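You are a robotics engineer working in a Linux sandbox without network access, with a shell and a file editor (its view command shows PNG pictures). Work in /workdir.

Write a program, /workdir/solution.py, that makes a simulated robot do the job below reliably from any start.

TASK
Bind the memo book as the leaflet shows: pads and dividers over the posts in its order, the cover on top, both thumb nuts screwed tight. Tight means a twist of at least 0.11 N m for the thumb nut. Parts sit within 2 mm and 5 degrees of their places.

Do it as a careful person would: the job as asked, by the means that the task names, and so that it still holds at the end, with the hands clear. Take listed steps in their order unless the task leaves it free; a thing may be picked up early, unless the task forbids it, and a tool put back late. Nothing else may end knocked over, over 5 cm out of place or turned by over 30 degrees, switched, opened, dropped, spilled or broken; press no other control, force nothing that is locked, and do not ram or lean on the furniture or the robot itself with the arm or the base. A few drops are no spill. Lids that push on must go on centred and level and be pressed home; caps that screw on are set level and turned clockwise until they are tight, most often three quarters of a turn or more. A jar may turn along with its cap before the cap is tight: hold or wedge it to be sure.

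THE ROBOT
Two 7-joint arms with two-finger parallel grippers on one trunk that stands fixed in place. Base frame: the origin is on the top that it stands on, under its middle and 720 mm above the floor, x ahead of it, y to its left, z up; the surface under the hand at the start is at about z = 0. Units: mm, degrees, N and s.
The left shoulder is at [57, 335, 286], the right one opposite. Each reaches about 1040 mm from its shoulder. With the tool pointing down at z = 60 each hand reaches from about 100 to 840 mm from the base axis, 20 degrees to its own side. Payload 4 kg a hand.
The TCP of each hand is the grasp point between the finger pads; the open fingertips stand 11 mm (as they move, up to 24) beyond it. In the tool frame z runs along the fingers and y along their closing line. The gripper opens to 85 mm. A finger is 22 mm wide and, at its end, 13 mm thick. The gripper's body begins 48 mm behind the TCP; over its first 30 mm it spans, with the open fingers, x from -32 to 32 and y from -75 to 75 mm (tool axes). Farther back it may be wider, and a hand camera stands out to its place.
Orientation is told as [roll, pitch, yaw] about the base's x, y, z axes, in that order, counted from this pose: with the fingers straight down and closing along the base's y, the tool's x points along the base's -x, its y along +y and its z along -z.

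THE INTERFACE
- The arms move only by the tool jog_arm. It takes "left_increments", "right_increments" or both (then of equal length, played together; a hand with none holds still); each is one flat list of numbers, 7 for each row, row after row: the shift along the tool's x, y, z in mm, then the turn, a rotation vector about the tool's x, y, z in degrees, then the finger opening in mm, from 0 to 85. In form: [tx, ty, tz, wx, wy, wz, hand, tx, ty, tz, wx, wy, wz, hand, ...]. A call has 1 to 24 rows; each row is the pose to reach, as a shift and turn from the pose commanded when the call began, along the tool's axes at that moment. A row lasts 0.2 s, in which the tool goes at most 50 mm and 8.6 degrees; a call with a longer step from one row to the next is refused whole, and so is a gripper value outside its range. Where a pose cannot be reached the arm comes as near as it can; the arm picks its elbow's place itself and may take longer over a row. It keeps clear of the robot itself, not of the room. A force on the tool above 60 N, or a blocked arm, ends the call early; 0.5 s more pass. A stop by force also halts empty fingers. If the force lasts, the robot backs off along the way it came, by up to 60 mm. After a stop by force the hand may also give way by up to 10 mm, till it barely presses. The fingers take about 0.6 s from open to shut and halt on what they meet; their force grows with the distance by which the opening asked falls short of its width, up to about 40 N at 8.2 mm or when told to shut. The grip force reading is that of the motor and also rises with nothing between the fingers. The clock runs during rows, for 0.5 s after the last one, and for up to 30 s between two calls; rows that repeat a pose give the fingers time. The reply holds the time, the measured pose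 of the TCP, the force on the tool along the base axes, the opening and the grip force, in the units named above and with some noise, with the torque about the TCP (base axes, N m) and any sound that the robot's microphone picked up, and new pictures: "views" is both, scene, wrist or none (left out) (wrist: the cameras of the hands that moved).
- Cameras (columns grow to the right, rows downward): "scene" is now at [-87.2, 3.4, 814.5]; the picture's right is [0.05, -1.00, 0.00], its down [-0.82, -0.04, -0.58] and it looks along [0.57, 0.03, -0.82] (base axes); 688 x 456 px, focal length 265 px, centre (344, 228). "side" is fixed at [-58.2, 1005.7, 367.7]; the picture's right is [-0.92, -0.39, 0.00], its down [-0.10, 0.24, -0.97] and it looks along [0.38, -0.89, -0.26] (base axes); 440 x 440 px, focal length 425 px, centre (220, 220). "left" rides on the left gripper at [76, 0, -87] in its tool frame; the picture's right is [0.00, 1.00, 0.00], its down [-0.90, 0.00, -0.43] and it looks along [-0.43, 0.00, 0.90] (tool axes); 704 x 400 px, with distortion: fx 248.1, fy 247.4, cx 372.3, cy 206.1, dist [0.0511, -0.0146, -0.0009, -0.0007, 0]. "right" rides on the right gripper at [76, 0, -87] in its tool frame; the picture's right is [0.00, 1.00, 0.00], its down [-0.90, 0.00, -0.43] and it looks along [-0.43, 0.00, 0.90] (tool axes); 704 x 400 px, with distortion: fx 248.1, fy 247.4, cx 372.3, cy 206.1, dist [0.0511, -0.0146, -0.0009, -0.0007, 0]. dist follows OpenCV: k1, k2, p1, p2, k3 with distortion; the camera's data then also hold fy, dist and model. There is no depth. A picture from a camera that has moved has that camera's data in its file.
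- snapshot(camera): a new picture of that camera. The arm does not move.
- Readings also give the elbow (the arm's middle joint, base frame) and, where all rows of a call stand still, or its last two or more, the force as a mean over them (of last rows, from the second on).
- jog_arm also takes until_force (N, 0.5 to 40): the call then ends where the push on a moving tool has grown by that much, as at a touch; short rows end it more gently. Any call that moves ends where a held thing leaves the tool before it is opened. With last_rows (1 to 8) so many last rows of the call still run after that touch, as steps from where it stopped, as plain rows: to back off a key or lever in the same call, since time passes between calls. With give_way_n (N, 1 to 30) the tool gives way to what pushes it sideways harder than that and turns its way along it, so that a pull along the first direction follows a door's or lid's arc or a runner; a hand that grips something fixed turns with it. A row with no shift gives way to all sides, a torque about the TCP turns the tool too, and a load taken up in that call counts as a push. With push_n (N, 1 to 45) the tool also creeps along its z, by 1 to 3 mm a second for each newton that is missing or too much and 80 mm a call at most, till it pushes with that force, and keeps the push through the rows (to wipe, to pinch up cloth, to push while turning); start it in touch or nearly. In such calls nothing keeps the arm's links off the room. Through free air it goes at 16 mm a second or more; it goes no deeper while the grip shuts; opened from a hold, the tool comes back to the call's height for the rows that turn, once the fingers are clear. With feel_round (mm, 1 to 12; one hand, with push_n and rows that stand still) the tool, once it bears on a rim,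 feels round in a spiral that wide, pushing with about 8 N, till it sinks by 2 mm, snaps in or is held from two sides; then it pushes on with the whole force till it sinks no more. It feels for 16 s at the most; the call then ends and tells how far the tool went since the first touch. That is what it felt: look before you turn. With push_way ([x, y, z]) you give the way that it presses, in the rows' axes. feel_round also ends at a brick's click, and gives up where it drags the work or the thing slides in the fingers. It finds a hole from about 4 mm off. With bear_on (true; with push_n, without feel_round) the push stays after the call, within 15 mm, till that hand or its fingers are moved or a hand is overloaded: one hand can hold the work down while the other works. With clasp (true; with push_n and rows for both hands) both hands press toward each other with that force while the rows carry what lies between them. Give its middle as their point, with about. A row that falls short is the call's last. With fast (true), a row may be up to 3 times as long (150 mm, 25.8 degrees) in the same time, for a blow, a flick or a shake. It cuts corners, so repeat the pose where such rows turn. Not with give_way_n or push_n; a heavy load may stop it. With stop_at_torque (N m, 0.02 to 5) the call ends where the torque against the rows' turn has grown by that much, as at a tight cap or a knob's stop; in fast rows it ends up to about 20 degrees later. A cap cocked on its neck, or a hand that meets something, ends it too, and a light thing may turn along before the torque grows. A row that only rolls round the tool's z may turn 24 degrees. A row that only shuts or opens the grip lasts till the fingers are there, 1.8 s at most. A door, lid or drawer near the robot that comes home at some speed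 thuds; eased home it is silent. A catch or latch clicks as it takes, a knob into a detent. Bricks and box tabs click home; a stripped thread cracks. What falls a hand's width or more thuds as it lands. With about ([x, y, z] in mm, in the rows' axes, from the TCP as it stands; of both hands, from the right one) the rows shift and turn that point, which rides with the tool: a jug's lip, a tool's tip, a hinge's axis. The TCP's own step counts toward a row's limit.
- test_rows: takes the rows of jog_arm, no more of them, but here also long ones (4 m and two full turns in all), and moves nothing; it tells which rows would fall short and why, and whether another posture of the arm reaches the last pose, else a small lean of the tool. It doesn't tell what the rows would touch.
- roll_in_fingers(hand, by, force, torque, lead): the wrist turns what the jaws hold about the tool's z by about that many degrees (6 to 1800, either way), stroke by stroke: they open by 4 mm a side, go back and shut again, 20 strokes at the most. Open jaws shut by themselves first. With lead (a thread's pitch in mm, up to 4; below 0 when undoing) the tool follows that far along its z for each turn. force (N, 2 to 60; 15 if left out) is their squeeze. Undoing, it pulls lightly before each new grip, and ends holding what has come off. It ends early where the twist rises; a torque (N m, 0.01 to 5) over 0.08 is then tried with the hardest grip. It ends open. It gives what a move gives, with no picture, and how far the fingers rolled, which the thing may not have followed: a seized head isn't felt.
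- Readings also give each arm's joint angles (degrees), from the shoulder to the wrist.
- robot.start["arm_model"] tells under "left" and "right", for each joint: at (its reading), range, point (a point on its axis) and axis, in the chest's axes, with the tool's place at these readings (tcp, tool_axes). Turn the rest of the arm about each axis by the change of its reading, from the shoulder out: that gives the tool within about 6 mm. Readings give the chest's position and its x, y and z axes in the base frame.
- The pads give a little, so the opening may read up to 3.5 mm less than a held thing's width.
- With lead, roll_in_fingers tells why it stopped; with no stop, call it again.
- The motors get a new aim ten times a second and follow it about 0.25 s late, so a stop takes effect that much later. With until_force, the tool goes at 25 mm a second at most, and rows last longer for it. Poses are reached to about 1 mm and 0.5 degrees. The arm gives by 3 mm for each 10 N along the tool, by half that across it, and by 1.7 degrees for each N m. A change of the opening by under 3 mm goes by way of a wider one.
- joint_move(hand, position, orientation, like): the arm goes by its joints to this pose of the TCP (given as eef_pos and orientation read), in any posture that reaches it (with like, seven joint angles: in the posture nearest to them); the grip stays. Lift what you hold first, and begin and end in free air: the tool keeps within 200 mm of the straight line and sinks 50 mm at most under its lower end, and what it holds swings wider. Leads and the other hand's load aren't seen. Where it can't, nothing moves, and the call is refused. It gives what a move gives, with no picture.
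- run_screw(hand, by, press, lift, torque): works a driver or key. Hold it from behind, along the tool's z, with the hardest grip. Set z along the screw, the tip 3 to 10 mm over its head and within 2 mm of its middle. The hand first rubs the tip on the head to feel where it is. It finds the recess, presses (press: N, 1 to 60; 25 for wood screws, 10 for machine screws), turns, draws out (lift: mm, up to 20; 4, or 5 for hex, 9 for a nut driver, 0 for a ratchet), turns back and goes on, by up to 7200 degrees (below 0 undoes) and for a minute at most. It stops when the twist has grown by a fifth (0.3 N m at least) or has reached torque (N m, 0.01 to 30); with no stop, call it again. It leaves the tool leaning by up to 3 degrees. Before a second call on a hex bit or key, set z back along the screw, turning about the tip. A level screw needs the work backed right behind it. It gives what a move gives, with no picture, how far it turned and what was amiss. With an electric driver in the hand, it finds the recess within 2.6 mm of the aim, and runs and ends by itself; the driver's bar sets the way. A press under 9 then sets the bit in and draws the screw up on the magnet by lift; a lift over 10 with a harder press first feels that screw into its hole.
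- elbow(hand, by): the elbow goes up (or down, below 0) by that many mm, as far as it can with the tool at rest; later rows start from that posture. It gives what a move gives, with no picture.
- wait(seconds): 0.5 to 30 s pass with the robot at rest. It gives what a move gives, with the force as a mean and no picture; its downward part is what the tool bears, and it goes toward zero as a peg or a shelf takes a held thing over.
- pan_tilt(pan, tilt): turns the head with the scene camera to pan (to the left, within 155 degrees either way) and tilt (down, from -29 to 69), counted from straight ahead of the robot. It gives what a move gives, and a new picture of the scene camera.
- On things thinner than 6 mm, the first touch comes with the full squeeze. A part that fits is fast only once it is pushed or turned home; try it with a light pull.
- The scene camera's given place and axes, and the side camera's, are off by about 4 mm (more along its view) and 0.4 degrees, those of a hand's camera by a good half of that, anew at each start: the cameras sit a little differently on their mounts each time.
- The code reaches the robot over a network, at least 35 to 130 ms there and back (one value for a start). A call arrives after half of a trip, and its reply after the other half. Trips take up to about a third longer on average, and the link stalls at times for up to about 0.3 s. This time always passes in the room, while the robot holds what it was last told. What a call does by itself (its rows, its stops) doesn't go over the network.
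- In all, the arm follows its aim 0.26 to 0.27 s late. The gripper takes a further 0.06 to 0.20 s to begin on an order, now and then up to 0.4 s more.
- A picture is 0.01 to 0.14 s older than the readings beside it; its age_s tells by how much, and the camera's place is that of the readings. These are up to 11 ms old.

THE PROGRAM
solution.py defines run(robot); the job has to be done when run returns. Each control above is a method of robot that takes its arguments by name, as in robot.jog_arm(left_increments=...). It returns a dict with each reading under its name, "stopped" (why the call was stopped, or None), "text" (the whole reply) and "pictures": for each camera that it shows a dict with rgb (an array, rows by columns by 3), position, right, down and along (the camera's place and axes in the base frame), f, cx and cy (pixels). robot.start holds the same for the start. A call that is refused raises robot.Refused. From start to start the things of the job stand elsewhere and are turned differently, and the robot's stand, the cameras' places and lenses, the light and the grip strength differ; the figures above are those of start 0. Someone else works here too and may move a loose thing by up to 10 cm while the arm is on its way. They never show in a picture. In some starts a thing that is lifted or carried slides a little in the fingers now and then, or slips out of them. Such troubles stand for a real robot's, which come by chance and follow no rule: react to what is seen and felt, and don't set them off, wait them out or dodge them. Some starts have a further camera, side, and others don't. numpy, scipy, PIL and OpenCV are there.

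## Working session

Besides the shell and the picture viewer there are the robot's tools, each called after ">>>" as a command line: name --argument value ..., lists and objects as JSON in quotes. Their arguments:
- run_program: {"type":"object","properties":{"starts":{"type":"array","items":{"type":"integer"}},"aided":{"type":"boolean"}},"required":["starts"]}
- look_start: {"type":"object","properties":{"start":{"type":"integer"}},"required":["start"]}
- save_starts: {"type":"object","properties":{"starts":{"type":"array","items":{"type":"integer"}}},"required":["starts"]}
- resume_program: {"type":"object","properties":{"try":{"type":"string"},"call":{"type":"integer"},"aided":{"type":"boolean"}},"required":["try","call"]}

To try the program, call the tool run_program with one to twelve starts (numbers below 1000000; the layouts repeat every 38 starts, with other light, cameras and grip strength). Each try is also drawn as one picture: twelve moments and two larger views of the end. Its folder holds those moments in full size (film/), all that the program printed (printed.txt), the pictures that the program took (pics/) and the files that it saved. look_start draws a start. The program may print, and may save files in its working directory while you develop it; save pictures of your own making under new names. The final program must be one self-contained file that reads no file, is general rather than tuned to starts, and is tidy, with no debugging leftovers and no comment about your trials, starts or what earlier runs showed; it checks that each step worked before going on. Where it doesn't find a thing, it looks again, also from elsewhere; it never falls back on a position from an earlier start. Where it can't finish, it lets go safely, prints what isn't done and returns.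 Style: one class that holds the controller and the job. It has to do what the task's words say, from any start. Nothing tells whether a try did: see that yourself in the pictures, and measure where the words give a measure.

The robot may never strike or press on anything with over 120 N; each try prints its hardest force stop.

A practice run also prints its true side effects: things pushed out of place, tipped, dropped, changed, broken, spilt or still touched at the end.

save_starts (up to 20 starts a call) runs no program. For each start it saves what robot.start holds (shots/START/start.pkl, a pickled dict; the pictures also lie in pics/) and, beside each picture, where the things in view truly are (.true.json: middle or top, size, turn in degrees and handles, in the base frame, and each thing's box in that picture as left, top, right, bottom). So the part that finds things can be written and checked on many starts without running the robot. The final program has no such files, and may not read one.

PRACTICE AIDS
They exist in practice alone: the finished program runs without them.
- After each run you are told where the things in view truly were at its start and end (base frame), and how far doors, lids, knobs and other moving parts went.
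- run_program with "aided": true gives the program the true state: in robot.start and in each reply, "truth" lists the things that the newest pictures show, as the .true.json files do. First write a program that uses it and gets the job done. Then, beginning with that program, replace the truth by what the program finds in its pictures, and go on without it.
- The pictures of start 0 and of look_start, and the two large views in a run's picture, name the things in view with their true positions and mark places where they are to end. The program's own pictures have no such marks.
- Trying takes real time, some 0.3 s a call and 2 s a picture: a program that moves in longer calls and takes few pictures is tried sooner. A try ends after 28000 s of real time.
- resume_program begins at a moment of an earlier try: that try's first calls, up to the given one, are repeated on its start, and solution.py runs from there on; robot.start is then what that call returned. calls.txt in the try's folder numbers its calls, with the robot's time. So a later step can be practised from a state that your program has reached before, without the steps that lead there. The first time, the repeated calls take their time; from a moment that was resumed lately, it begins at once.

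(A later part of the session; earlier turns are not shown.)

```bash
cd /workdir; cat dev/parts/d_fit.py dev/parts/e_find.py
```

```text
def hand_mask(view):
    """Pixels that the camera's own hand does not hide."""
    free = np.full(view.rgb.shape[:2], 255, np.uint8)
    if view.opening is not None:
        half, tip = view.opening / 2, fingertip(view.opening)
        for sign in (-1, 1):
            finger = grid((-11.5, 11.5), (half, half + 10), (tip + 0.5, tip - 40))
            links = grid((-20, 20), (half - 2, half + 24), (tip - 40, tip - 46))
            knuckle = grid((-22, 22), (25, 75), (-48,))
            for part in (finger, np.vstack([finger[1::2], links]), np.vstack([links, knuckle])):
                corners = project(view, apply(view.tool, part * [1, sign, 1]))
                cv2.fillConvexPoly(free, cv2.convexHull(corners.round().astype(np.int32)), 0)
        free[-26:] = 0
    return cv2.erode(free, np.ones((5, 5), np.uint8), borderValue=0)


def tint_of(colours):
    """Colours without their brightness: red against blue, and green against both."""
    red, green, blue = np.moveaxis(np.log(np.asarray(colours, np.float32) + 8), -1, 0)
    return np.stack([0.707 * (red - blue), 0.816 * (green - (red + blue) / 2)], -1)


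def prepare(view):
    """Adds what the searches need to a view: slopes, colours against the grey of the table, and the hand's mask."""
    view.image = cv2.GaussianBlur(view.rgb.astype(np.float32), (0, 0), 0.5)
    view.slopes = [cv2.Sobel(view.image, cv2.CV_32F, *order, scale=1 / 8) for order in ((1, 0), (0, 1))]
    view.free, view.likeness = hand_mask(view), {}
    tint, light = tint_of(view.image), np.log(view.image.max(-1) + 8)
    rows, columns = np.mgrid[0:light.shape[0]:6, 0:light.shape[1]:6]
    usable = view.free[::6, ::6] > 0
    near = usable & (np.abs(on_level(view, np.dstack([columns, rows]), 0)[..., 0] - 230) < 240)
    usable = near if near.sum() > 300 else usable
    tints, lights, grey = tint[::6, ::6][usable], light[::6, ::6][usable], np.zeros(2)
    for spread in (0.2, 0.1, 0.05, 0.03, 0.03):
        weights = np.exp(-((tints - grey) ** 2).sum(1) / 2 / spread ** 2) * np.where(lights < 5.47, 1, 0.1) + 1e-12
        grey = weights @ tints / weights.sum()
    view.tint = tint - grey.astype(np.float32)
    view.light = light - np.float32(np.average(lights, weights=weights))
    return view


def ramp(value, low, high):
    return np.clip((value - low) / (high - low), 0, 1)


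def colour_match(tint, light, name):
    hue, spread, weakest, strongest, darkest, lightest = COLOURS[name]
    cosine, sine = float(np.cos(np.radians(hue))), float(np.sin(np.radians(hue)))
    along, aside = tint[..., 0] * cosine + tint[..., 1] * sine, np.abs(tint[..., 1] * cosine - tint[..., 0] * sine)
    return (ramp(along, 0.6 * weakest, 1.4 * weakest) * ramp(along, 1.15 * strongest, 0.9 * strongest)
            * ramp(along * float(np.tan(np.radians(spread))) - aside, -0.03, 0.0)
            * ramp(light, darkest - 0.1, darkest + 0.1) * ramp(light, lightest + 0.1, lightest - 0.1))


def likeness(view, name):
    """How much each pixel looks like a material; 'pad' is any pad's colour, also where it is bleached to white."""
    if name not in view.likeness:
        if name == "pad":
            white = np.maximum(ramp(view.light, 0.1, 0.28), ramp(view.light, 0.08, 0.17) * ramp(view.image.max(-1), 200, 228))
            white *= ramp(np.linalg.norm(view.tint, axis=-1), 0.2, 0.1)
            match = np.max([white] + [colour_match(view.tint, view.light, pad) for pad in PADS], axis=0)
        else:
            match = np.max([colour_match(view.tint, view.light, shade) for shade in COLOURS if shade.endswith(name)], axis=0)
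        pattern = np.ones((9, 9) if name == "cover" else (1, 1), np.uint8)
        view.likeness[name] = cv2.morphologyEx(match.astype(np.float32), cv2.MORPH_CLOSE, pattern)
    return view.likeness[name]


# ------------------------------------------------------------------------------------------------ fitting outlines
# An outline is an array of points on edges. A row holds the place, the normals of the two faces that meet there and
# a kind: the upper or lower rim of a slab, a hole or print in its face, or an edge that shows only as a silhouette.

UPPER, LOWER, MARK, SILHOUETTE = range(4)


def edge_rows(places, first, second, kind):
    return np.hstack([*np.broadcast_arrays(places, first, second), np.full((len(places), 1), kind)])


def circle(count, phase=0.0):
    angles = (np.arange(count) + phase) * 2 * np.pi / count
    return np.c_[np.cos(angles), np.sin(angles), np.zeros(count)]


def slab_outline(size, centre=(0, 0, 0), spacing=5.0):
    half, parts = np.array(size) / 2, []
    for axis, sign in itertools.product((0, 1), (-1, 1)):
        outward, along = np.eye(3)[axis] * sign, np.eye(3)[1 - axis]
        places = centre + outward * half + np.outer(np.linspace(-1, 1, int(size[1 - axis] / spacing)) * (half[1 - axis] - 3), along)
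        parts += [edge_rows(places + UP * half, UP, outward, UPPER), edge_rows(places - UP * half, -UP, outward, LOWER)]
    return np.vstack(parts)


def turned_outline(profile, centre=(0, 0, 0), spacing=4.0):
    """The silhouette of an upright round thing, from the radii and heights of its side, lowest first."""
    radii, heights = np.array(profile, float).T
    slopes = [np.arctan2(r0 - r1, z1 - z0) for r0, r1, z0, z1 in zip(radii, radii[1:], heights, heights[1:])]
    faces, parts = [-np.pi / 2, *slopes, np.pi / 2], []

    def normals(slope, phase=0.0):
        return circle(24, phase) * np.cos(slope) + UP * np.sin(slope)

    for index, (radius, z) in enumerate(profile):
        parts.append(edge_rows(centre + circle(24) * radius + UP * z, normals(faces[index]), normals(faces[index + 1]), SILHOUETTE))
        for level in np.arange(z + 1, heights[index + 1] - 0.9, spacing) if index < len(slopes) else []:
            places = centre + circle(24) * np.interp(level, heights, radii) + UP * level
            parts.append(edge_rows(places, normals(slopes[index], -0.5), normals(slopes[index], 0.5), SILHOUETTE))
    return np.vstack(parts)


def sheet_outline(name):
    """A sheet's rim and holes, with a divider's tab or the cover's label."""
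    length, _, height = SHEET_SIZE[name]
    parts = [slab_outline(SHEET_SIZE[name])]
    if name in DIVIDERS:
        tab = slab_outline((13, 18, height), (length / 2 + 6.5, TAB_PLACE[name], 0), 3.5)
        parts = [parts[0][(parts[0][:, 6] < 0.5) | (np.abs(parts[0][:, 1] - TAB_PLACE[name]) > 10)], tab[tab[:, 6] > -0.5]]
    if name == "cover":
        label = slab_outline((57, 24, height), (0, -8.5, 0))[:, :9]
        parts.append(edge_rows(*np.hsplit(label[label[:, 5] > 0], 3), MARK))
    holes = [edge_rows(np.r_[hole, height / 2] + circle(10) * HOLE_RADIUS, UP, -circle(10), MARK) for hole in HOLES]
    return np.vstack(parts + holes)


def post_outline(lowest):
    """Both posts in the book's frame, as far as they stand above a height."""
    top = POST_TOP - BOOK_FACE
    profile = [(POST_RADIUS, min(lowest + 3, top - 7)), (POST_RADIUS, top - 6), (TIP_RADIUS, top)]
    return np.vstack([turned_outline(profile, np.r_[hole, 0], 3.0)[24:] for hole in HOLES])


SHEET_OUTLINES = {name: sheet_outline(name) for name in SHEET_SIZE}
NUT_OUTLINE = turned_outline([(8.7, -7.5), (NUT_RADIUS, -5.3), (NUT_RADIUS, 5.3), (8.7, 7.5)], spacing=2.5)
BACK_COVER = slab_outline((120, 58, 0))
HALF_TURN = frame(rotation=turn(UP * 180))


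def is_hidden(view, points, solids):
    """Whether boxes stand between the camera and points."""
    hidden = np.zeros(points.shape[:-1], bool)
    for pose, half in solids:
        eye, ends = (apply(inverse(pose), p) for p in (camera_pose(view)[:3, 3], points))
        reach = 1 / np.where(ends == eye, 1e-9, ends - eye)
        first, second = (-half - [1, 1, 0] - eye) * reach, (half + [1, 1, 0] - eye) * reach
        enter, leave = np.minimum(first, second).max(-1), np.maximum(first, second).min(-1)
        hidden |= (enter < leave) & (enter < 0.998) & (leave > 0)
    return hidden


def find_edges(view, outline, pose, reach, material=None, cover=()):
    """Looks across the visible edges of an outline for steps in the picture."""
    to_eye = apply(inverse(pose), camera_pose(view)[:3, 3]) - outline[:, :3]
    first, second = ((to_eye * outline[:, part]).sum(1) > 0 for part in (slice(3, 6), slice(6, 9)))
    edges = outline[np.where(outline[:, 9] == SILHOUETTE, first != second, first | second)]
    points, kind, tangent = edges[:, :3], edges[:, 9], unit(np.cross(edges[:, 3:6], edges[:, 6:9]))
    outward = edges[:, 6:9] + edges[:, 3:6] * (kind == SILHOUETTE)[:, None]
    pixels, beside, beyond = project(view, apply(pose, [points, points + tangent, points + outward]))
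    along = unit(beside - pixels)
    across = along[:, ::-1] * [1, -1]
    across *= np.sign(((beyond - pixels) * across).sum(1))[:, None]
    offsets = np.arange(-reach, reach + 0.1, 0.5 if reach < 7 else 1.0)
    track = pixels[:, None] + offsets[:, None] * across[:, None]
    slopes = np.stack([sample(slope, track) for slope in view.slopes], -1)
    step, slant = (np.linalg.norm((slopes * way[:, None, None]).sum(-1), axis=-1) for way in (across, along))
    peak = step >= ndimage.maximum_filter1d(step, 3, axis=1, mode="constant", cval=1e9)
    strength = np.maximum(step - slant - 1.0, 0)
    weights = peak * strength / (strength + 7) * (sample(view.free, track, False) > 0)
    if material:
        inside, outside = (sample(likeness(view, material), track + shift * across[:, None]) for shift in (-2.5, 2.5))
        fitting = 0.1 + 0.9 * inside * (1 - 0.65 * outside)
        weights *= np.choose(kind.astype(int)[:, None], [fitting, *np.maximum(fitting, [0.35 * (1 - outside), 1 + 0 * inside, 0.5 * (1 - outside)])])
    weights[(kind == MARK)[:, None] & (np.abs(offsets) > 4)] = 0
    seen = (sample(view.free, pixels[:, None], False)[:, 0] > 0) & ~is_hidden(view, apply(pose, points), cover)
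    return SimpleNamespace(view=view, points=points[seen], pixels=pixels[seen], across=across[seen], offsets=offsets,
                           weights=weights[seen], kind=kind[seen], in_view=seen.mean() if len(seen) else 0.0)


def settle(found, jacobian, leeway, gone):
    """The step that lays an outline on the steps found beside it, trusting near ones more and more."""
    weights, offsets = np.vstack([edges.weights for edges in found]), found[0].offsets
    step, stiffness = np.zeros(len(leeway)), 1 / np.maximum(leeway, 1e-3) ** 2
    for spread in np.geomspace(offsets[-1] / 2, offsets[-1] / 5, 6):
        shares = weights * np.exp(-((offsets - (jacobian @ step)[:, None]) / spread) ** 2 / 2)
        total = shares.sum(1) + 1e-9
        trusted = jacobian.T * (total / (total + 0.15)) / spread ** 2
        step = np.linalg.solve(trusted @ jacobian + np.diag(stiffness), trusted @ (shares @ offsets / total) - stiffness * gone)
    return step


NUDGES = np.array([step_pose(step) for step in np.eye(6) * 0.05])


def slopes_of(edges, poses, cameras=None):
    """How far the edges move across themselves per unit of each nudge of the thing or of the camera."""
    moved = [project(edges.view, apply(pose, edges.points), camera) for pose, camera in zip(poses, cameras or [None] * 6)]
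    return ((np.array(moved) - edges.pixels) * edges.across).sum(-1).T / 0.05


def step_between(start, pose):
    gone = inverse(start) @ pose
    return np.r_[gone[:3, 3], turn_vector(gone[:3, :3])]


def fit_outline(views, outline, pose, leeway, reaches, material=None, cover=()):
    """Moves a pose till the outline lies on edges in all views; leeway is the expected error of its six values."""
    start = pose
    for reach in reaches:
        found = [find_edges(view, outline, pose, reach, material, cover) for view in views]
        jacobian = np.vstack([slopes_of(edges, pose @ NUDGES) for edges in found])
        pose = pose @ step_pose(settle(found, jacobian, np.array(leeway, float), step_between(start, pose)))
    return pose


def fit_mount(views, outline, pose, mount, leeway, reaches, cover):
    """Like fit_outline for the back cover, but also finds how the camera truly sits on its hand."""
    start, stated = pose, mount
    for view in views:
        view.mount = mount
    for reach in reaches:
        found = [find_edges(view, outline, pose, reach, "crimson", cover) for view in views]
        jacobian = np.vstack([np.hstack([slopes_of(edges, pose @ NUDGES),
                                         slopes_of(edges, [pose] * 6, list(camera_pose(edges.view) @ NUDGES))]) for edges in found])
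        step = settle(found, jacobian, np.r_[leeway, 2, 2, 4, 0.2, 0.2, 0.2], np.r_[step_between(start, pose), step_between(stated, mount)])
        pose, mount = pose @ step_pose(step[:6]), mount @ step_pose(step[6:])
        for view in views:
            view.mount = mount
    return pose, mount


def support(views, outline, pose, material=None, cover=()):
    """The shares of an outline's rim and of its marks that lie on edges, and how many times it is in view."""
    found = [find_edges(view, outline, pose, 2.5, material, cover) for view in views]
    hit = np.concatenate([np.minimum((edges.weights * np.exp(-(edges.offsets / 1.3) ** 4)).max(1, initial=0) / 0.25, 1)
                          for edges in found])
    marks = np.concatenate([edges.kind for edges in found]) == MARK
    return SimpleNamespace(rim=hit[~marks].sum() / ((~marks).sum() + 5), marks=hit[marks].sum() / (marks.sum() + 2),
                           in_view=sum(edges.in_view for edges in found))


# -------------------------------------------------------------------------------------------------- finding things

CELL = 3.0


def plan_of(views, material, centre, radius, z, cover=()):
    """A plan of where a material is seen on a level, nearer pictures counting more, and of what is seen at all."""
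    steps = np.arange(-radius, radius + 1, CELL)
    points = np.dstack([*np.meshgrid(centre[0] + steps, centre[1] + steps), np.full((len(steps),) * 2, z)])
    total, weight = np.zeros(points.shape[:2]), np.zeros(points.shape[:2])
    for view in views:
        pixels = project(view, points)
        seen = (sample(view.free, pixels, False) > 0) & ~is_hidden(view, points, cover)
        share = seen * (300 / np.linalg.norm(points - camera_pose(view)[:3, 3], axis=-1)) ** 4
        total, weight = total + share * sample(likeness(view, material), pixels), weight + share
    return SimpleNamespace(points=points, value=(total / (weight + 1e-3)).astype(np.float32), seen=weight > 2e-3)


def rectangles_on(plan, size, yaws, count, least, spacing=30.0):
    """The best places for a rectangle that is filled with a plan's material and stands out from what is round it."""
    reach = int(np.hypot(*size[:2]) / 2 / CELL) + 4
    offsets = np.dstack(np.mgrid[-reach:reach + 1, -reach:reach + 1][::-1]) * CELL
    scores = []
    for yaw in yaws:
        beyond = (np.abs(offsets @ turn(UP * yaw)[:2, :2]) - np.array(size[:2]) / 2).max(-1)
        inside, border = ramp(beyond, 0, -4), ramp(beyond, 0, 3) * ramp(beyond, 12, 8)
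        kernel = (inside / inside.sum() - 0.8 * border / border.sum()).astype(np.float32)
< truncated lines 269-286 >
... grid(np.linspace(-1, 1, 15) * (length / 2 - inset), np.linspace(-1, 1, 7) * (width / 2 - inset), [height / 2])


def seen_values(views, points, image_of, cover=()):
    """The values that the views show at those points that are not hidden from them."""
    values = []
    for view in views:
        pixels = project(view, points)[:, None]
        values.append(sample(image_of(view), pixels)[(sample(view.free, pixels, False)[:, 0] > 0)
                                                     & ~is_hidden(view, points, cover), 0])
    return np.concatenate(values)


def material_of(name):
    return "pad" if name in PADS else name


def contrast(views, pose, first, second, cover):
    """How much two patches of a sheet's face differ in colour, or None where one of them is hidden."""
    gaps = []
    for view in views:
        colours = [seen_values([view], apply(pose, patch), lambda seen: seen.image, cover) for patch in (first, second)]
        if min(len(colour) for colour in colours) > 2:
            gaps.append(np.linalg.norm(np.median(colours[0], axis=0) - np.median(colours[1], axis=0)))
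    return np.mean(gaps) if gaps else None


def judge_sheet(views, name, pose, cover=()):
    """A sheet at a pose, with a score up to 1 for how well its edges, colour, tab and label agree with the views."""
    material, top = material_of(name), [SHEET_SIZE[name][2] / 2]
    edges = support(views, SHEET_OUTLINES[name], pose, material, cover)
    face = seen_values(views, apply(pose, face_points(name)), lambda view: likeness(view, material), cover)
    score = (0.75 * edges.rim + 0.25 * edges.marks) * ramp(face.sum() / (len(face) + 3), 0.1, 0.6) * ramp(edges.in_view, 0.05, 0.5)
    label = contrast(views, pose, grid((-24, -12, 12, 24), (-1, -16), top), grid((-45, -35, 35, 45), (0, -10, -20), top), cover)
    if label is not None and name not in DIVIDERS:
        score *= 1 - 0.5 * (ramp(label, 45, 20) if name == "cover" else ramp(label, 60, 100))
    tab = grid((63, 66, 69), TAB_PLACE.get(name, TAB_PLACE["orange"]) + np.array([-4, 4]), top)
    step = contrast(views, pose, tab, tab - [14, 0, 0], cover)
    if step is not None and name != "cover":
        score *= 1 - (0.3 * ramp(step, 35, 70) if name in DIVIDERS else 0.25 * ramp(step, 18, 8))
    return SimpleNamespace(name=name, pose=pose, score=float(score), in_view=edges.in_view,
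                           open_share=len(face) / (len(views) * len(face_points(name))))


def fit_sheet(views, name, guesses, cover=(), leeway=(12, 12, 10, 15, 8, 12), reaches=(13, 7, 4, 2.5)):
    """The best pose of a sheet that can be reached from some guesses; its holes tell which way round it lies."""
    plain, material, fits = slab_outline(SHEET_SIZE[name]), material_of(name), []
    for guess in guesses:
        pose = fit_outline(views, plain, guess, leeway, reaches[:-1], material, cover)
        for way in (pose, pose @ HALF_TURN):
            way = fit_outline(views, SHEET_OUTLINES[name], way, leeway, reaches[-1:], material, cover)
            fits.append(judge_sheet(views, name, way, cover))
        if max(fit.score for fit in fits) > 0.87:
            break
    return max(fits, key=lambda fit: fit.score)


def leanings(pose, name):
    """Guesses at how a sheet may lie that was seen on a plan."""
    if name in DIVIDERS:
        ways = ((0, 4, 0, 0), (-14, 4, 0, 0), (14, 4, 0, 0), (0, -14, 0, 0), (0, -3, 20, 0), (0, -3, -20, 0))
    else:
        ways = ((0, -3, 0, 0), (0, 6, 0, 0), (0, 0, 25, 0), (0, 0, -25, 0), (0, -11, 0, 0), (0, 0, 0, 11), (0, 0, 0, -11))
    return [pose @ frame((x, 0, z), turn([roll, pitch, 0])) for x, z, roll, pitch in ways]


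def colour_votes(views, sheet, cover=()):
    """Evidence for each name; the walls of a pad's holes keep their hue where the light bleaches its face."""
    walls = np.vstack([np.r_[hole, 1.0] + circle(8) * radius for hole in HOLES for radius in (1.0, 2.2)])
    votes = np.zeros(len(SHEET_SIZE))
    for points, weight in ((face_points(sheet.name), 1.0), (walls, 0.5)):
        tints = seen_values(views, apply(sheet.pose, points), lambda view: view.tint, cover)
        strength = ramp(np.linalg.norm(tints, axis=1), 0.05, 0.15)
        for index, (hue, spread) in enumerate(SHEET_HUES[name] for name in SHEET_SIZE):
            votes[index] += weight * (strength * np.exp(-(wrap(heading(tints.T) - hue) / spread) ** 2)).sum() / len(points)
    return votes


def sheet_box(sheet):
    return box(sheet.pose, SHEET_SIZE[sheet.name])


def same_place(first, second):
    along = abs(first[:3, 0] @ second[:3, 0])
    return np.linalg.norm((first - second)[:2, 3]) < 22 and along > 0.93


def best_fit(sighting):
    return max(sighting.fits.values(), key=lambda fit: fit.score)


def may_be(sighting, material, pose):
    """Whether a fit may show the same sheet as a sighting; in some light a pad looks like the orange or the cover."""
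    return any(same_place(fit.pose, pose) and (kind == material or {material, kind} in ({"pad", "orange"}, {"pad", "cover"}))
               for kind, fit in sighting.fits.items())


def find_sheets(views, names, known, centre, radius, cover, skip):
    """Sightings of sheets round a place, each with its fits as the materials that it might be of and colour votes."""
    sightings = []
    for name in {material_of(name): name for name in sorted(names, key=lambda name: name in DIVIDERS)}.values():
        material = material_of(name)
        plan = plan_of(views, material, centre, radius + 60, centre[2], cover)
        plan.value[skip(plan.points)] = 0
        guesses = [[sheet.pose] for sheet in known if material_of(sheet.name) == material]
        guesses += [leanings(guess.pose, name) for guess in rectangles_on(
            plan, SHEET_SIZE[name], np.arange(0, 180, 6), 8 if name in PADS else 3, 0.05 if name in DIVIDERS else 0.15)]
        tops = [best_fit(seen) for seen in sightings if name in DIVIDERS]
        for poses in guesses:
            place, near = poses[0][:3, 3], views_of(views, poses[0][:3, 3])
            sure = [seen.fits[material] for seen in sightings if material in seen.fits and seen.fits[material].score > 0.84]
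            if not near or np.linalg.norm((place - centre)[:2]) > radius * 1.42 \
                    or any(box_distance(place * [1, 1, 0] + UP * fit.pose[2, 3], sheet_box(fit)) < 3 for fit in sure):
                continue
            above = [*cover, *(sheet_box(top) for top in tops if top.name not in DIVIDERS and top.score > 0.6
                               and not (same_place(top.pose, poses[0]) and material == "orange"))]
            fit = fit_sheet(near, name, poses, above)
            if fit.score < 0.4 or not -8 < fit.pose[2, 3] < max(centre[2], 15) + 30 or skip(fit.pose[:3, 3]):
                continue
            seen = next((seen for seen in sightings if may_be(seen, material, fit.pose)), None)
            if seen is None:
                sightings.append(SimpleNamespace(fits={material: fit}, votes=colour_votes(near, fit, above), views=views))
            elif material not in seen.fits or fit.score > seen.fits[material].score:
                seen.fits[material] = fit
    return sightings


def merge_sightings(known, sightings, views, centre, radius, cover):
    """Known sheets as new sightings confirm them; those that should show in the views but don't lose their credit."""
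    merged, left = [], list(sightings)
    for sheet in known:
        rim = apply(sheet.pose, face_points(sheet.name, 0))
        framed = len(seen_values(views, rim, lambda view: view.light, cover)) > 0.9 * len(rim) \
            and np.linalg.norm((sheet.pose[:3, 3] - centre)[:2]) < radius
        twins = [index for index, seen in enumerate(left) if may_be(seen, material_of(sheet.name), sheet.pose)]
        if twins:
            twin = left.pop(twins[0])
            better = twin if best_fit(twin).score > sheet.score - 0.25 * framed else sheet
            merged.append(SimpleNamespace(fits=better.fits, views=better.views, votes=0.6 * sheet.votes + twin.votes))
        else:
            fits = {kind: SimpleNamespace(**{**vars(fit), "score": fit.score * (0.55 if framed else 1)}) for kind, fit in sheet.fits.items()}
            merged.append(SimpleNamespace(fits=fits, views=sheet.views, votes=sheet.votes))
    return merged + left


def name_sheets(sightings, names):
    """Gives each name to the sighting that suits it best, all at once."""
    gain = np.zeros((len(sightings), len(names)))
    for (row, seen), (column, name) in itertools.product(enumerate(sightings), enumerate(names)):
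        if material_of(name) in seen.fits:
            share = seen.votes[list(SHEET_SIZE).index(name)] / (seen.votes.max() + 0.15)
            gain[row, column] = seen.fits[material_of(name)].score * (0.4 + 0.6 * share)
    sheets = {}
    for row, column in zip(*linear_sum_assignment(-gain)):
        if gain[row, column] > 0.3:
            fit = sightings[row].fits[material_of(names[column])]
            sheets[names[column]] = SimpleNamespace(**{**vars(fit), **vars(sightings[row]), "name": names[column]})
    return sheets


def fit_slab(views, size, guess, cover):
    """How well a level wooden board fits near a pose, and where; its ends are often hidden, so it is tried along its length."""
    outline, fits = slab_outline(size, spacing=7.0), []
    for x in (0, -1, 1, -2, 2):
        pose = fit_outline(views, outline, guess @ frame((x * size[0] / 16, 0, 0)), (15, 10, 0, 0, 0, 5), (14, 7, 4, 2.5), "wood", cover)
        fits.append((support(views, outline, pose, "wood", cover).rim - 0.02 * abs(x), pose))
    return max(fits, key=lambda fit: fit[0])


def find_slabs(views, size, yaw, centre, radius, count, cover):
    """Level wooden boards of a size, as fit_slab tells them."""
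    plan = plan_of(views, "wood", centre, radius, size[2], cover)
    plan.value[~plan.seen] = 0.35
    guesses = [shifted(guess.pose, -UP * size[2] / 2) for guess in rectangles_on(plan, size, np.arange(-30, 31, 3) + yaw, count, 0.25, size[0] * 0.7)]
    return [fit_slab(views_of(views, guess[:3, 3], 4) or views, size, guess, cover) for guess in guesses]


def cap_evidence(views, pose, cover):
    """Above zero where a nut's z points to its plain cap, below zero where it points to its bore."""
    def roughness(view):
        return np.hypot(*view.slopes)[..., :2].mean(-1) / (view.image[..., :2].mean(-1) + 20)

    evidence = 0.0
    for view, end in itertools.product(views, (1, -1)):
        if end * unit(camera_pose(view)[:3, 3] - pose[:3, 3]) @ pose[:3, 2] > 0.3:
            middle = np.vstack([circle(8) * radius for radius in (1.5, 3)]) + UP * end * NUT_HEIGHT / 2
            values = seen_values([view], apply(pose, middle), roughness, cover)
            evidence += end * np.clip((0.068 - values.mean()) / 0.03, -1, 1) if len(values) == len(middle) else 0
    return evidence


def fit_nut(views, pose, cover=(), reaches=(10, 5, 2.5)):
    """A nut near a pose, standing or lying as that is; its frame lies in its middle, with z toward its cap."""
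    standing = tilt_of(pose[:3, 2]) < 45
    pose = fit_outline(views, NUT_OUTLINE, pose, (8, 8, 0.3, 0, 0, 0) if standing else (0.3, 8, 8, 20, 0, 0), reaches, "brass", cover)
    return SimpleNamespace(name="nut", pose=pose, standing=standing, score=support(views, NUT_OUTLINE, pose, "brass", cover).rim)


def right_way_round(views, pose, cover):
    return pose @ frame(rotation=turn([180, 0, 0])) if cap_evidence(views, pose, cover) < -0.3 else pose


def find_nuts(views, centre, radius, cover, skip, ground):
    """Thumb nuts round a place, the clearest first."""
    plan, nuts = plan_of(views, "brass", centre, radius, 10.0, cover), []
    plan.value[skip(plan.points)] = 0
    for guess in rectangles_on(plan, (20, 20), [0], 5, 0.12, 22):
        near, foot = views_of(views, guess.pose[:3, 3]), guess.pose[:3, 3] * [1, 1, 0]
        starts = [start for level in ground(foot) for start in (
            frame(foot + UP * (level + NUT_HEIGHT / 2)),
            *(frame(foot + UP * (level + NUT_RADIUS), turn(UP * yaw) @ turn([0, 90, 0])) for yaw in range(0, 180, 30)))]
        if near:
            nut = max((fit_nut(near, start, cover) for start in starts), key=lambda fit: fit.score + 0.05 * fit.standing)
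            nut.pose, nut.score, nut.views = right_way_round(near, nut.pose, cover), nut.score * ramp(guess.fill, 0.05, 0.3), views
            nuts.append(nut)
    return sorted((nut for nut in nuts if nut.score > 0.5), key=lambda nut: -nut.score)


def jig_boxes(book):
    """The walls, the bed and the ears of the jig that holds the back cover."""
    parts = [((x * 63, 0, -2), (4, 68, 12)) for x in (-1, 1)] + [((x * 46.5, y * 32, -2), (37, 4, 12)) for x in (-1, 1) for y in (-1, 1)] \
        + [((0, 0, -5.5), (130, 68, 5)), ((0, 0, -4), (172, 22, 8))]
    return [box(book @ frame(place), size) for place, size in parts]


def book_walls(book):
    return [(pose, half - [1, 1, 0]) for pose, half in jig_boxes(book)[:6]]


def find_book(views):
    """The back cover: a plain crimson slab with two posts on it."""
    best = SimpleNamespace(score=0.0)
    for view in views:
        plan = plan_of([view], "crimson", (330, 0), 720, BOOK_FACE)
        for guess in rectangles_on(plan, (116, 54), np.arange(-120, -59, 6), 3, 0.45):
            pose = fit_outline([view], BACK_COVER, guess.pose, (10, 10, 0, 0, 0, 8), (6, 4, 2.5), "crimson")
            near = views_of(views, pose[:3, 3])
            inside = seen_values(near or [view], apply(pose, face_points("cover", 8)), lambda seen: likeness(seen, "crimson"))
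            beside = seen_values([view], apply(pose, grid((-110, 0, 110), (-55, 55), [0])), lambda seen: np.linalg.norm(seen.tint, axis=-1))
            score = support([view], BACK_COVER, pose, "crimson").rim * guess.fill * inside.sum() / (len(inside) + 3) \
                * (0.5 + 0.5 * (beside < 0.06).sum() / 6)
            if score > best.score:
                best = SimpleNamespace(pose=pose, score=score)
    return best


def calibrate_on_book(views, book, leeway):
    """The book's pose and the camera's place on its hand, from views that are shifted and turned against each other."""
    stated, posts, fits = views[0].mount, post_outline(0), []
    book = fit_outline(views, BACK_COVER, book, np.array(leeway) * 2, (24, 12), "crimson")
    book = max((book, book @ HALF_TURN), key=lambda pose: support(
        views, posts, fit_outline(views, posts, pose, (4, 4, 3, 0, 0, 2), (8, 4, 2.5))).rim)
    for depth in (0, -3.5, 3.5):
        pose, mount = book, stated @ frame((0, 0, depth))
        for outline, reaches in ((BACK_COVER, (8, 5)), (np.vstack([BACK_COVER, posts]), (4, 2.5)), (posts, (2.5, 2.5))):
            pose, mount = fit_mount(views, outline, pose, mount, leeway, reaches, book_walls(pose))
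        fits.append(SimpleNamespace(book=pose, mount=mount, score=support(views, posts, pose).rim))
    return max(fits, key=lambda fit: fit.score)
```

```bash
cd /workdir; sed -n 26,52p dev/parts/e_find.py; cat dev/parts/f_leaflet.py dev/parts/g_grasp.py
```

```text
    for yaw in yaws:
        beyond = (np.abs(offsets @ turn(UP * yaw)[:2, :2]) - np.array(size[:2]) / 2).max(-1)
        inside, border = ramp(beyond, 0, -4), ramp(beyond, 0, 3) * ramp(beyond, 12, 8)
        kernel = (inside / inside.sum() - 0.8 * border / border.sum()).astype(np.float32)
        scores.append(cv2.filter2D(plan.value, -1, kernel, borderType=cv2.BORDER_CONSTANT))
    best, which, found = np.max(scores, axis=0), np.argmax(scores, axis=0), []
    while len(found) < count and best.max() > least:
        cell = np.unravel_index(best.argmax(), best.shape)
        found.append(SimpleNamespace(pose=frame(plan.points[cell], turn(UP * yaws[which[cell]])), fill=float(best[cell])))
        best[np.linalg.norm(plan.points - plan.points[cell], axis=-1) < spacing] = 0
    return found


def views_of(views, point, most=3):
    """The nearest views that show a point."""
    showing = [view for view in views if sample(view.free, project(view, [[point]]), False)[0, 0]]
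    return sorted(showing, key=lambda view: np.linalg.norm(camera_pose(view)[:3, 3] - point))[:most]


def face_points(name, inset=4.0):
    length, width, height = SHEET_SIZE[name]
    return grid(np.linspace(-1, 1, 15) * (length / 2 - inset), np.linspace(-1, 1, 7) * (width / 2 - inset), [height / 2])


def seen_values(views, points, image_of, cover=()):
    """The values that the views show at those points that are not hidden from them."""
    values = []


# ---------------------------------------------------------------------------------------------- reading the leaflet
# The leaflet's frame lies in the middle of its lower edge. It shows one step in each cell of a 4 x 3 grid, with the
# part that is added drawn above the others; steps 2 to 8 add the pads and dividers.

CARD_LEAN = frame(rotation=turn([0, 40, 0]))


def leaflet_points(cells, spots):
    """Points on the leaflet, for spots in cells that are told from a cell's upper left corner in shares of its size."""
    corners = np.array([divmod(cell, 4)[::-1] for cell in cells])
    across, down = np.moveaxis(corners[:, None] + np.asarray(spots), -1, 0)
    return apply(CARD_LEAN, np.stack([0 * across, 202 - 101 * across, 270 - 87.5 * down], -1))


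def darkness(view, size):
    """How much darker the picture is than its surroundings, in its darkest colour."""
    paper = cv2.morphologyEx(view.image, cv2.MORPH_CLOSE, np.ones((size, size), np.uint8))
    return (1 - (view.image + 5) / (paper + 5)).max(-1).astype(np.float32)


def find_leaflet(view, bench):
    """The leaflet's pose behind the book, from its grid of drawings, and how clearly that grid shows."""
    scale = view.lens[0, 0] / np.linalg.norm(camera_pose(view)[:3, 3] - apply(bench, [275, 0, 115]))
    ink, lines = np.minimum(darkness(view, int(70 * scale) | 1) / 0.3, 1), darkness(view, max(int(8 * scale), 5) | 1)
    drawn = leaflet_points(range(12), grid((0.38, 0.5, 0.62), (0.42, 0.68)))
    blank = leaflet_points(range(12), [(0.42, 0.17), (0.55, 0.12), (0.08, 0.5), (0.93, 0.4), (0.1, 0.92), (0.3, 0.94)])
    ruled = leaflet_points(range(12), [(u, 0) for u in (0.3, 0.45, 0.6)] + [(0, u) for u in (0.45, 0.65, 0.85)]
                           + [(u, 1) for u in (0.2, 0.5, 0.8)] + [(1, u) for u in (0.35, 0.55, 0.85)])

    def poses_of(steps):
        return np.array([bench @ frame((x, y, 0), turn(UP * yaw)) for x, y, yaw in steps])

    def mean_at(image, poses, points, unseen):
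        pixels = project(view, np.einsum("nij,kj->nki", poses[:, :3, :3], points.reshape(-1, 3)) + poses[:, None, :3, 3])
        return np.where(sample(view.free, pixels, False) > 0, sample(image, pixels), unseen).mean(1)

    def clearness(poses):
        return mean_at(ink, poses, drawn, 0.3) - mean_at(ink, poses, blank, 0.3)

    steps = grid(np.arange(120, 250, 6), np.arange(-120, 121, 6), np.arange(-12, 13, 4))
    best = steps[clearness(poses_of(steps)).argmax()]
    poses = poses_of(best + grid(np.arange(-9, 10, 1.5), np.arange(-7.5, 8, 1.5), np.arange(-3, 3.1, 0.5)))
    pose = poses[(clearness(poses) + 4 * mean_at(lines, poses, ruled, 0)).argmax()]
    return SimpleNamespace(pose=pose, score=clearness(pose[None])[0])


def read_steps(view, leaflet):
    """For steps 2 to 8, how well the added part's colour suits each page; a row of zeros where it is not seen."""
    part = leaflet_points(range(1, 8), [(0.5 + u, 0.42 + 0.28 * u + v) for u in np.linspace(-0.14, 0.14, 5) for v in (-0.03, 0, 0.03)])
    blank = leaflet_points(range(1, 8), [(0.35, 0.13), (0.5, 0.15), (0.62, 0.18), (0.08, 0.92), (0.25, 0.93)])
    pixels = [project(view, apply(leaflet, points)) for points in (part, blank)]
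    tint = np.median(sample(view.tint, pixels[0]), axis=1) - np.median(sample(view.tint, pixels[1]), axis=1)
    seen = np.all([(sample(view.free, where, False) > 0).mean(1) > 0.7 for where in pixels], axis=0)
    hues, spreads = np.array([PRINTED_HUES[name] for name in PAGES]).T
    return (seen * ramp(np.linalg.norm(tint, axis=1), 0.06, 0.14))[:, None] \
        * np.exp(-(wrap(heading(tint.T)[:, None] - hues) / spreads) ** 2 / 2)


def order_of(evidence):
    """The pages in the order that the evidence of read_steps tells, or None while a step is in doubt."""
    steps, pages = linear_sum_assignment(-evidence)
    if (evidence[steps, pages] < 0.4).any() or (evidence.argmax(1) != pages).any():
        return None
    return [PAGES[page] for page in pages]


# ------------------------------------------------------------------------------------------------- planning grasps

HAND_BODY = hand_spheres(0)[6:]
TABLE = box(frame((0, 0, -50)), (4000, 4000, 100))


def title(name):
    return {"cover": "front cover", "nut": "thumb nut"}.get(name) or f"{name} {'pad' if name in PADS else 'divider'}"


def width_of(name):
    return 2 * NUT_RADIUS if name == "nut" else SHEET_SIZE[name][1]


def boxes_of(thing):
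    """Boxes that fill a sheet, a nut or a wooden board."""
    pose = thing.pose
    if thing.name == "nut":
        return [box(pose, (2 * NUT_RADIUS, 2 * NUT_RADIUS, NUT_HEIGHT))]
    if thing.name == "rest":
        return [box(pose, REST_SIZE), *(box(pose @ frame((0, y, 9)), (REST_SIZE[0], 8, 12)) for y in (-50, 50))]
    if thing.name == "nut board":
        return [box(pose, NUT_BOARD_SIZE), *(box(pose @ frame((x, 0, 8)), (24, 8, 8)) for x in (-28, 28))]
    tabs = [box(pose @ frame((65.5, TAB_PLACE[thing.name], 0)), (13, 18, 2))] if thing.name in DIVIDERS else []
    return [sheet_box(thing), *tabs]


def corners_of(thing):
    return np.vstack([apply(pose, grid(*[(-1, 1)] * 3) * half) for pose, half in boxes_of(thing)])


def gap_between(first, second):
    return min(box_distance(corners_of(one), solid).min() for one, other in ((first, second), (second, first)) for solid in boxes_of(other))


def height_map(solids, centre, radius=120, cell=1.0):
    """The height of the table or of the highest box on it, over a square round a place."""
    steps = np.arange(-radius, radius + cell, cell)
    feet = np.dstack([*np.meshgrid(centre[0] + steps, centre[1] + steps), np.zeros((len(steps),) * 2)])
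    heights = np.zeros(feet.shape[:2], np.float32)
    for pose, half in solids:
        if box_distance(centre, (pose, half)) < radius * 1.5:
            foot, reach = apply(inverse(pose), feet), 1 / np.where(np.abs(pose[2, :3]) < 1e-6, 1e-6, pose[2, :3])
            first, second = (-half - foot) * reach, (half - foot) * reach
            enter, leave = np.minimum(first, second).max(-1), np.maximum(first, second).min(-1)
            heights = np.maximum(heights, np.where(enter < leave, leave, 0).astype(np.float32))
    return SimpleNamespace(corner=centre[:2] - radius, cell=cell, heights={0: heights})


def height_at(ground, points, margin=0):
    """The ground's height under points, with everything on it widened by a margin."""
    if margin not in ground.heights:
        size = 2 * round(margin / ground.cell) + 1
        ground.heights[margin] = cv2.dilate(ground.heights[0], cv2.getStructuringElement(cv2.MORPH_ELLIPSE, (size, size)))
    heights = ground.heights[margin]
    cells = np.clip(np.round((points[..., :2] - ground.corner) / ground.cell).astype(int), 0, len(heights) - 1)
    return heights[cells[..., 1], cells[..., 0]]


def lies_on(upper, lower):
    """Whether a thing lies on a sheet, wholly or with an edge."""
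    if upper.name == "nut":
        points = upper.pose[None, :3, 3]
    else:
        length, width, height = SHEET_SIZE[upper.name]
        points = apply(upper.pose, grid(np.linspace(-1, 1, 40) * (length / 2 - 2), np.linspace(-1, 1, 20) * (width / 2 - 2), [height / 2]))
    under = height_at(height_map(boxes_of(lower), lower.pose[:3, 3], 80), points)
    bias = 3 * ((lower.name in DIVIDERS) - (upper.name in DIVIDERS))
    return bool(under.any() and (points[:, 2] - under)[under > 0].mean() + bias > 1)


def underside_of(name):
    length, width, height = SHEET_SIZE[name]
    return grid(np.linspace(-1, 1, 30) * (length / 2 - 1.5), np.linspace(-1, 1, 14) * (width / 2 - 1.5), [-height / 2])


def grounded(sheet, ground):
    """A sheet's pose, moved a little till it rests on the ground; quite level where the ground is so."""
    flat = dropped(sheet.name, sheet.pose, ground)
    if tilt_of(flat[:3, 2]) < 0.2 and max(pose_gap(flat, sheet.pose)) < 3:
        return flat
    underside = apply(sheet.pose, underside_of(sheet.name))
    gap = (underside[:, 2] - height_at(ground, underside)).min()
    return shifted(sheet.pose, -UP * gap) if -3 < gap < 4 else sheet.pose


def dropped(name, pose, ground):
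    """The pose in which a sheet would come to rest on the ground under a pose."""
    level, points = frame(pose[:3, 3] * [1, 1, 0], turn(UP * heading(pose[:3, 0]))), underside_of(name) * [1, 1, 0]
    rise_x, rise_y, height = linprog(UP, -(points + UP), -height_at(ground, apply(level, points)), bounds=(None, None)).x
    return level @ frame(UP * (height + SHEET_SIZE[name][2] / 2), turn(np.degrees(np.arctan([rise_y, -rise_x, 0]))))


def finger_points(opening):
    """Points on both fingertips and on the fingers' outer sides, in the tool frame."""
    half, tip = opening / 2, fingertip(opening)
    finger = np.vstack([grid(np.linspace(-11, 11, 6), half + np.linspace(0.5, 9.5, 4), [tip]),
                        *(grid((-x, 0, x), [half + y], [tip - z]) for x, y, z in ((11, 13, 7), (13, 18, 28), (20, 26, 40)))])
    return np.vstack([finger, finger * [1, -1, 1]])


def finger_room(ground, tools, openings, margin, table=0.0):
    """How much farther each tool could go along its z before its fingers meet the table or come near a thing on it."""
    fingers = np.vstack([finger_points(opening) for opening in openings])
    points = np.einsum("nij,kj->nki", tools[:, :3, :3], fingers) + tools[:, None, :3, 3]
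    heights = height_at(ground, points, margin)
    return (points[..., 2] - np.where(heights > 0, heights + 0.4, table)).min(1) / -tools[:, 2, 2]


def weigh_grasps(ground, tools, costs, width, opening, full_bite, enough):
    """The tools as grasps, each drawn back as far as the ground needs it; their fingertips may bear lightly on the table."""
    room, sure_room, depth = (np.minimum(0, finger_room(ground, tools, (width, opening), margin, table))
                              for margin, table in ((1, 0), (3, 0), (1, -0.8)))
    bite = full_bite + room
    costs = costs + 10 * ramp(bite, enough, 0) + 2.5 * ramp(room - sure_room, 0, enough) + 0.5 * ramp(room, 0, -5)
    return [SimpleNamespace(tool=tools[i] @ frame((0, 0, depth[i])), cost=costs[i], width=width, opening=opening, bite=bite[i])
            for i in np.flatnonzero(bite > max(1.3, enough - 6))]


def sheet_grasps(sheet, ground):
    """Ways to take a sheet across its width: along it, rolled about its length and pitched about the closing line.

    Square fingertips do not grip with their very ends, but pitched ones grip with their lowest corners.
    """
    _, width, height = SHEET_SIZE[sheet.name]
    pose, offsets, grasps = grounded(sheet, ground), np.arange(-52, 53, 4.0), []
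    upright_roll = np.degrees(np.arctan2(-pose[2, 1], pose[2, 2]))
    wanted = min(height + 2.7, 6.5)
    for roll, pitch in itertools.product(sorted({0, -2.5, 2.5, -5, 5, *np.round(upright_roll * np.array([0.25, 0.5, 0.75, 1]))}), range(-30, 31, 10)):
        rotation = turn([roll, 0, 0]) @ turn([0, pitch, 0]) @ TOOL_DOWN
        rims = np.array([[0, -width, height], [0, width, height]]) / 2 @ rotation
        span = np.abs(rotation[:, 1]) @ [0, width, height]
        depth = (rims[:, 2] - rims[:, 0] * rotation[0, 2] / rotation[0, 0]).max() + wanted - fingertip(span)
        tools = np.array([pose @ frame((x, 0, 0), rotation) @ frame((0, 0, depth)) for x in offsets])
        costs = (offsets / 28) ** 2 + abs(roll) / 9 + abs(pitch) / 14 + tilt_of(tools[0, :3, 2]) / 60
        bite = wanted + (11 * np.tan(np.radians(abs(pitch))) if pitch else -1.8)
        for play, extra in ((13, 0), (7, 0.9)) if tilt_of(tools[0, :3, 2]) < 42 else ():
            grasps += weigh_grasps(ground, tools, costs + extra, span, span + play, bite, min(height, 4.5))
    for grasp in grasps:
        grasp.grip = inverse(grasp.tool) @ pose
    return grasps


def nut_grasps(nut, ground):
    """Ways to take a nut by its round side; a lying one is taken at a slant, so that the wrist can turn it upright."""
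    middle, width = nut.pose[:3, 3], 2 * NUT_RADIUS
    if nut.standing:
        turns, beyond = grid(np.arange(0, 180, 15), (0, -15, 15, -28, 28)), 3.5
    else:
        turns, beyond = grid([heading(nut.pose[:3, 2])], (20, 30, 40, 50)), 3.0
    tools = np.array([tool_pose(middle, yaw, pitch) @ frame((0, 0, beyond - fingertip(width))) for yaw, pitch in turns])
    grasps = [grasp for play, extra in ((20, 0), (9, 1)) for grasp in weigh_grasps(
        ground, tools, np.abs(turns[:, 1]) / 14 + extra, width, width + play, 11.0, 11.0)]
    for grasp in grasps:
        grasp.grip = inverse(grasp.tool) @ nut.pose
    return grasps


def pushing_tools(spot, facing, shifts, ground, highest):
    """Poses, upright or leaning and with their costs, from which the shut fingertips can sweep low over a spot."""
    tools = []
    for ahead, aside in ((0, 0), (0, 25), (0, -25), (25, 0), (25, 25), (25, -25)):
        rotation = turn(ahead * np.cross(UP, facing) + aside * facing) @ tool_pose(spot, heading(facing))[:3, :3]
        tool = frame(spot - (16 + ahead / 6) * facing, rotation) @ frame((0, 0, -fingertip(0)))
        tool = shifted(tool, UP * rotation[2, 2] * finger_room(ground, np.array([shifted(tool, shift) for shift in shifts]), [0], 2, 0.5).min())
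        if apply(tool, finger_points(0))[:, 2].min() < highest:
            tools.append((np.hypot(ahead, aside) / 30, tool))
    return tools


def slide(name, pose, step, ground, count):
    """The poses through which a sheet slides over the ground, step by step, till it meets an edge or has to climb."""
    poses = [pose]
    while len(poses) <= count:
        underside, then = apply(poses[-1], underside_of(name)) + step, dropped(name, shifted(poses[-1], step), ground)
        if (height_at(ground, underside) > np.maximum(underside[:, 2], 0) + 2).any() or then[2, 3] > pose[2, 3] + 1.5:
            break
        poses.append(then)
    return poses


def sheet_pushes(sheet, ground):
    """Ways to shove a sheet with the shut fingertips, each with the pose in which it would then lie."""
    pose, half, pushes = grounded(sheet, ground), np.array(SHEET_SIZE[sheet.name]) / 2, []
    sides = [(0, -1), (1, -1), (1, 1)] + [(0, 1)] * (sheet.name not in DIVIDERS)
    for (axis, sign), slant in itertools.product(sides, (0, -18, 18)):
        inward = -sign * np.eye(3)[axis]
        spot = -half[axis] / np.cos(np.radians(slant)) * (turn(UP * slant) @ inward) + UP * half[2]
        facing = unit(pose[:3, :3] @ inward * [1, 1, 0])
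        step = 5 * turn(UP * slant) @ facing
        poses = slide(sheet.name, pose, step, ground, 17)
        for count in range(6, len(poses) - 1, 5):
            shifts, highest = np.outer(range(count + 2), step), min(apply(each, spot)[2] for each in poses[:count + 1]) - 1.3
            pushes.append(SimpleNamespace(tools=pushing_tools(apply(pose, spot) * [1, 1, 0], facing, shifts, ground, highest),
                                          shift=shifts[-1], result=poses[count], cost=2 + count / 10 + abs(slant) / 30))
    return pushes


def overhang(name, grip, width):
    """How far the fingertips stand out under a sheet that they hold."""
    tips = apply(inverse(grip), grid((-11, 11), (-width / 2, width / 2), [fingertip(width)]))
    return -tips[:, 2].min() - SHEET_SIZE[name][2] / 2


def level_pitch(grip):
    """The tool's pitch at which a held sheet's length is level, or a held nut upright."""
    return np.degrees(np.arctan2(grip[0, 2], -grip[2, 2]))


def setting_pitch(grip):
    """As near to that as the table lets the hand and its camera come."""
    return float(np.clip(level_pitch(grip), -35, 55))


def hanging_depth(held, tool):
    """How far the fingertips or the held thing reach below the TCP."""
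    corners = corners_of(SimpleNamespace(name=held.name, pose=tool @ held.grip))
    return tool[2, 3] - np.vstack([corners, apply(tool, finger_points(held.width))])[:, 2].min()


def same_grasp(first, second):
    return np.linalg.norm((first - second)[:3, 3]) < 11 and abs(first[:3, 1] @ second[:3, 1]) > 0.97


def fit_held(view, name, guess):
    """A thing between the fingers, which may have slid or swung since it was last seen there."""
    if name == "nut":
        leeway, slips = (1.2, 1.2, 1.5, 1, 1, 0), [frame((0, 0, z)) for z in (0, 6)]
        poses = [fit_outline([view], NUT_OUTLINE, view.tool @ slip @ inverse(view.tool) @ guess, leeway, (8, 4, 2.5), "brass") for slip in slips]
        fits = [SimpleNamespace(pose=pose, score=support([view], NUT_OUTLINE, pose, "brass").rim) for pose in poses]
        return fits[int(fits[1].score > fits[0].score + 0.1)]
    near = fit_sheet([view], name, [guess], leeway=(4, 1, 3, 4, 4, 1), reaches=(6, 4, 2.5, 2.5))
    if near.score > 0.8:
        return near
    slips = [guess @ frame((x, 0, 0), turn([0, pitch, 0])) for x, pitch in itertools.product((0, -9, 9, -18, 18), (0, -10, 10))]
    return max((near, fit_sheet([view], name, slips, leeway=(10, 1, 5, 8, 10, 1), reaches=(16, 8, 4, 2.5))), key=lambda fit: fit.score)
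```

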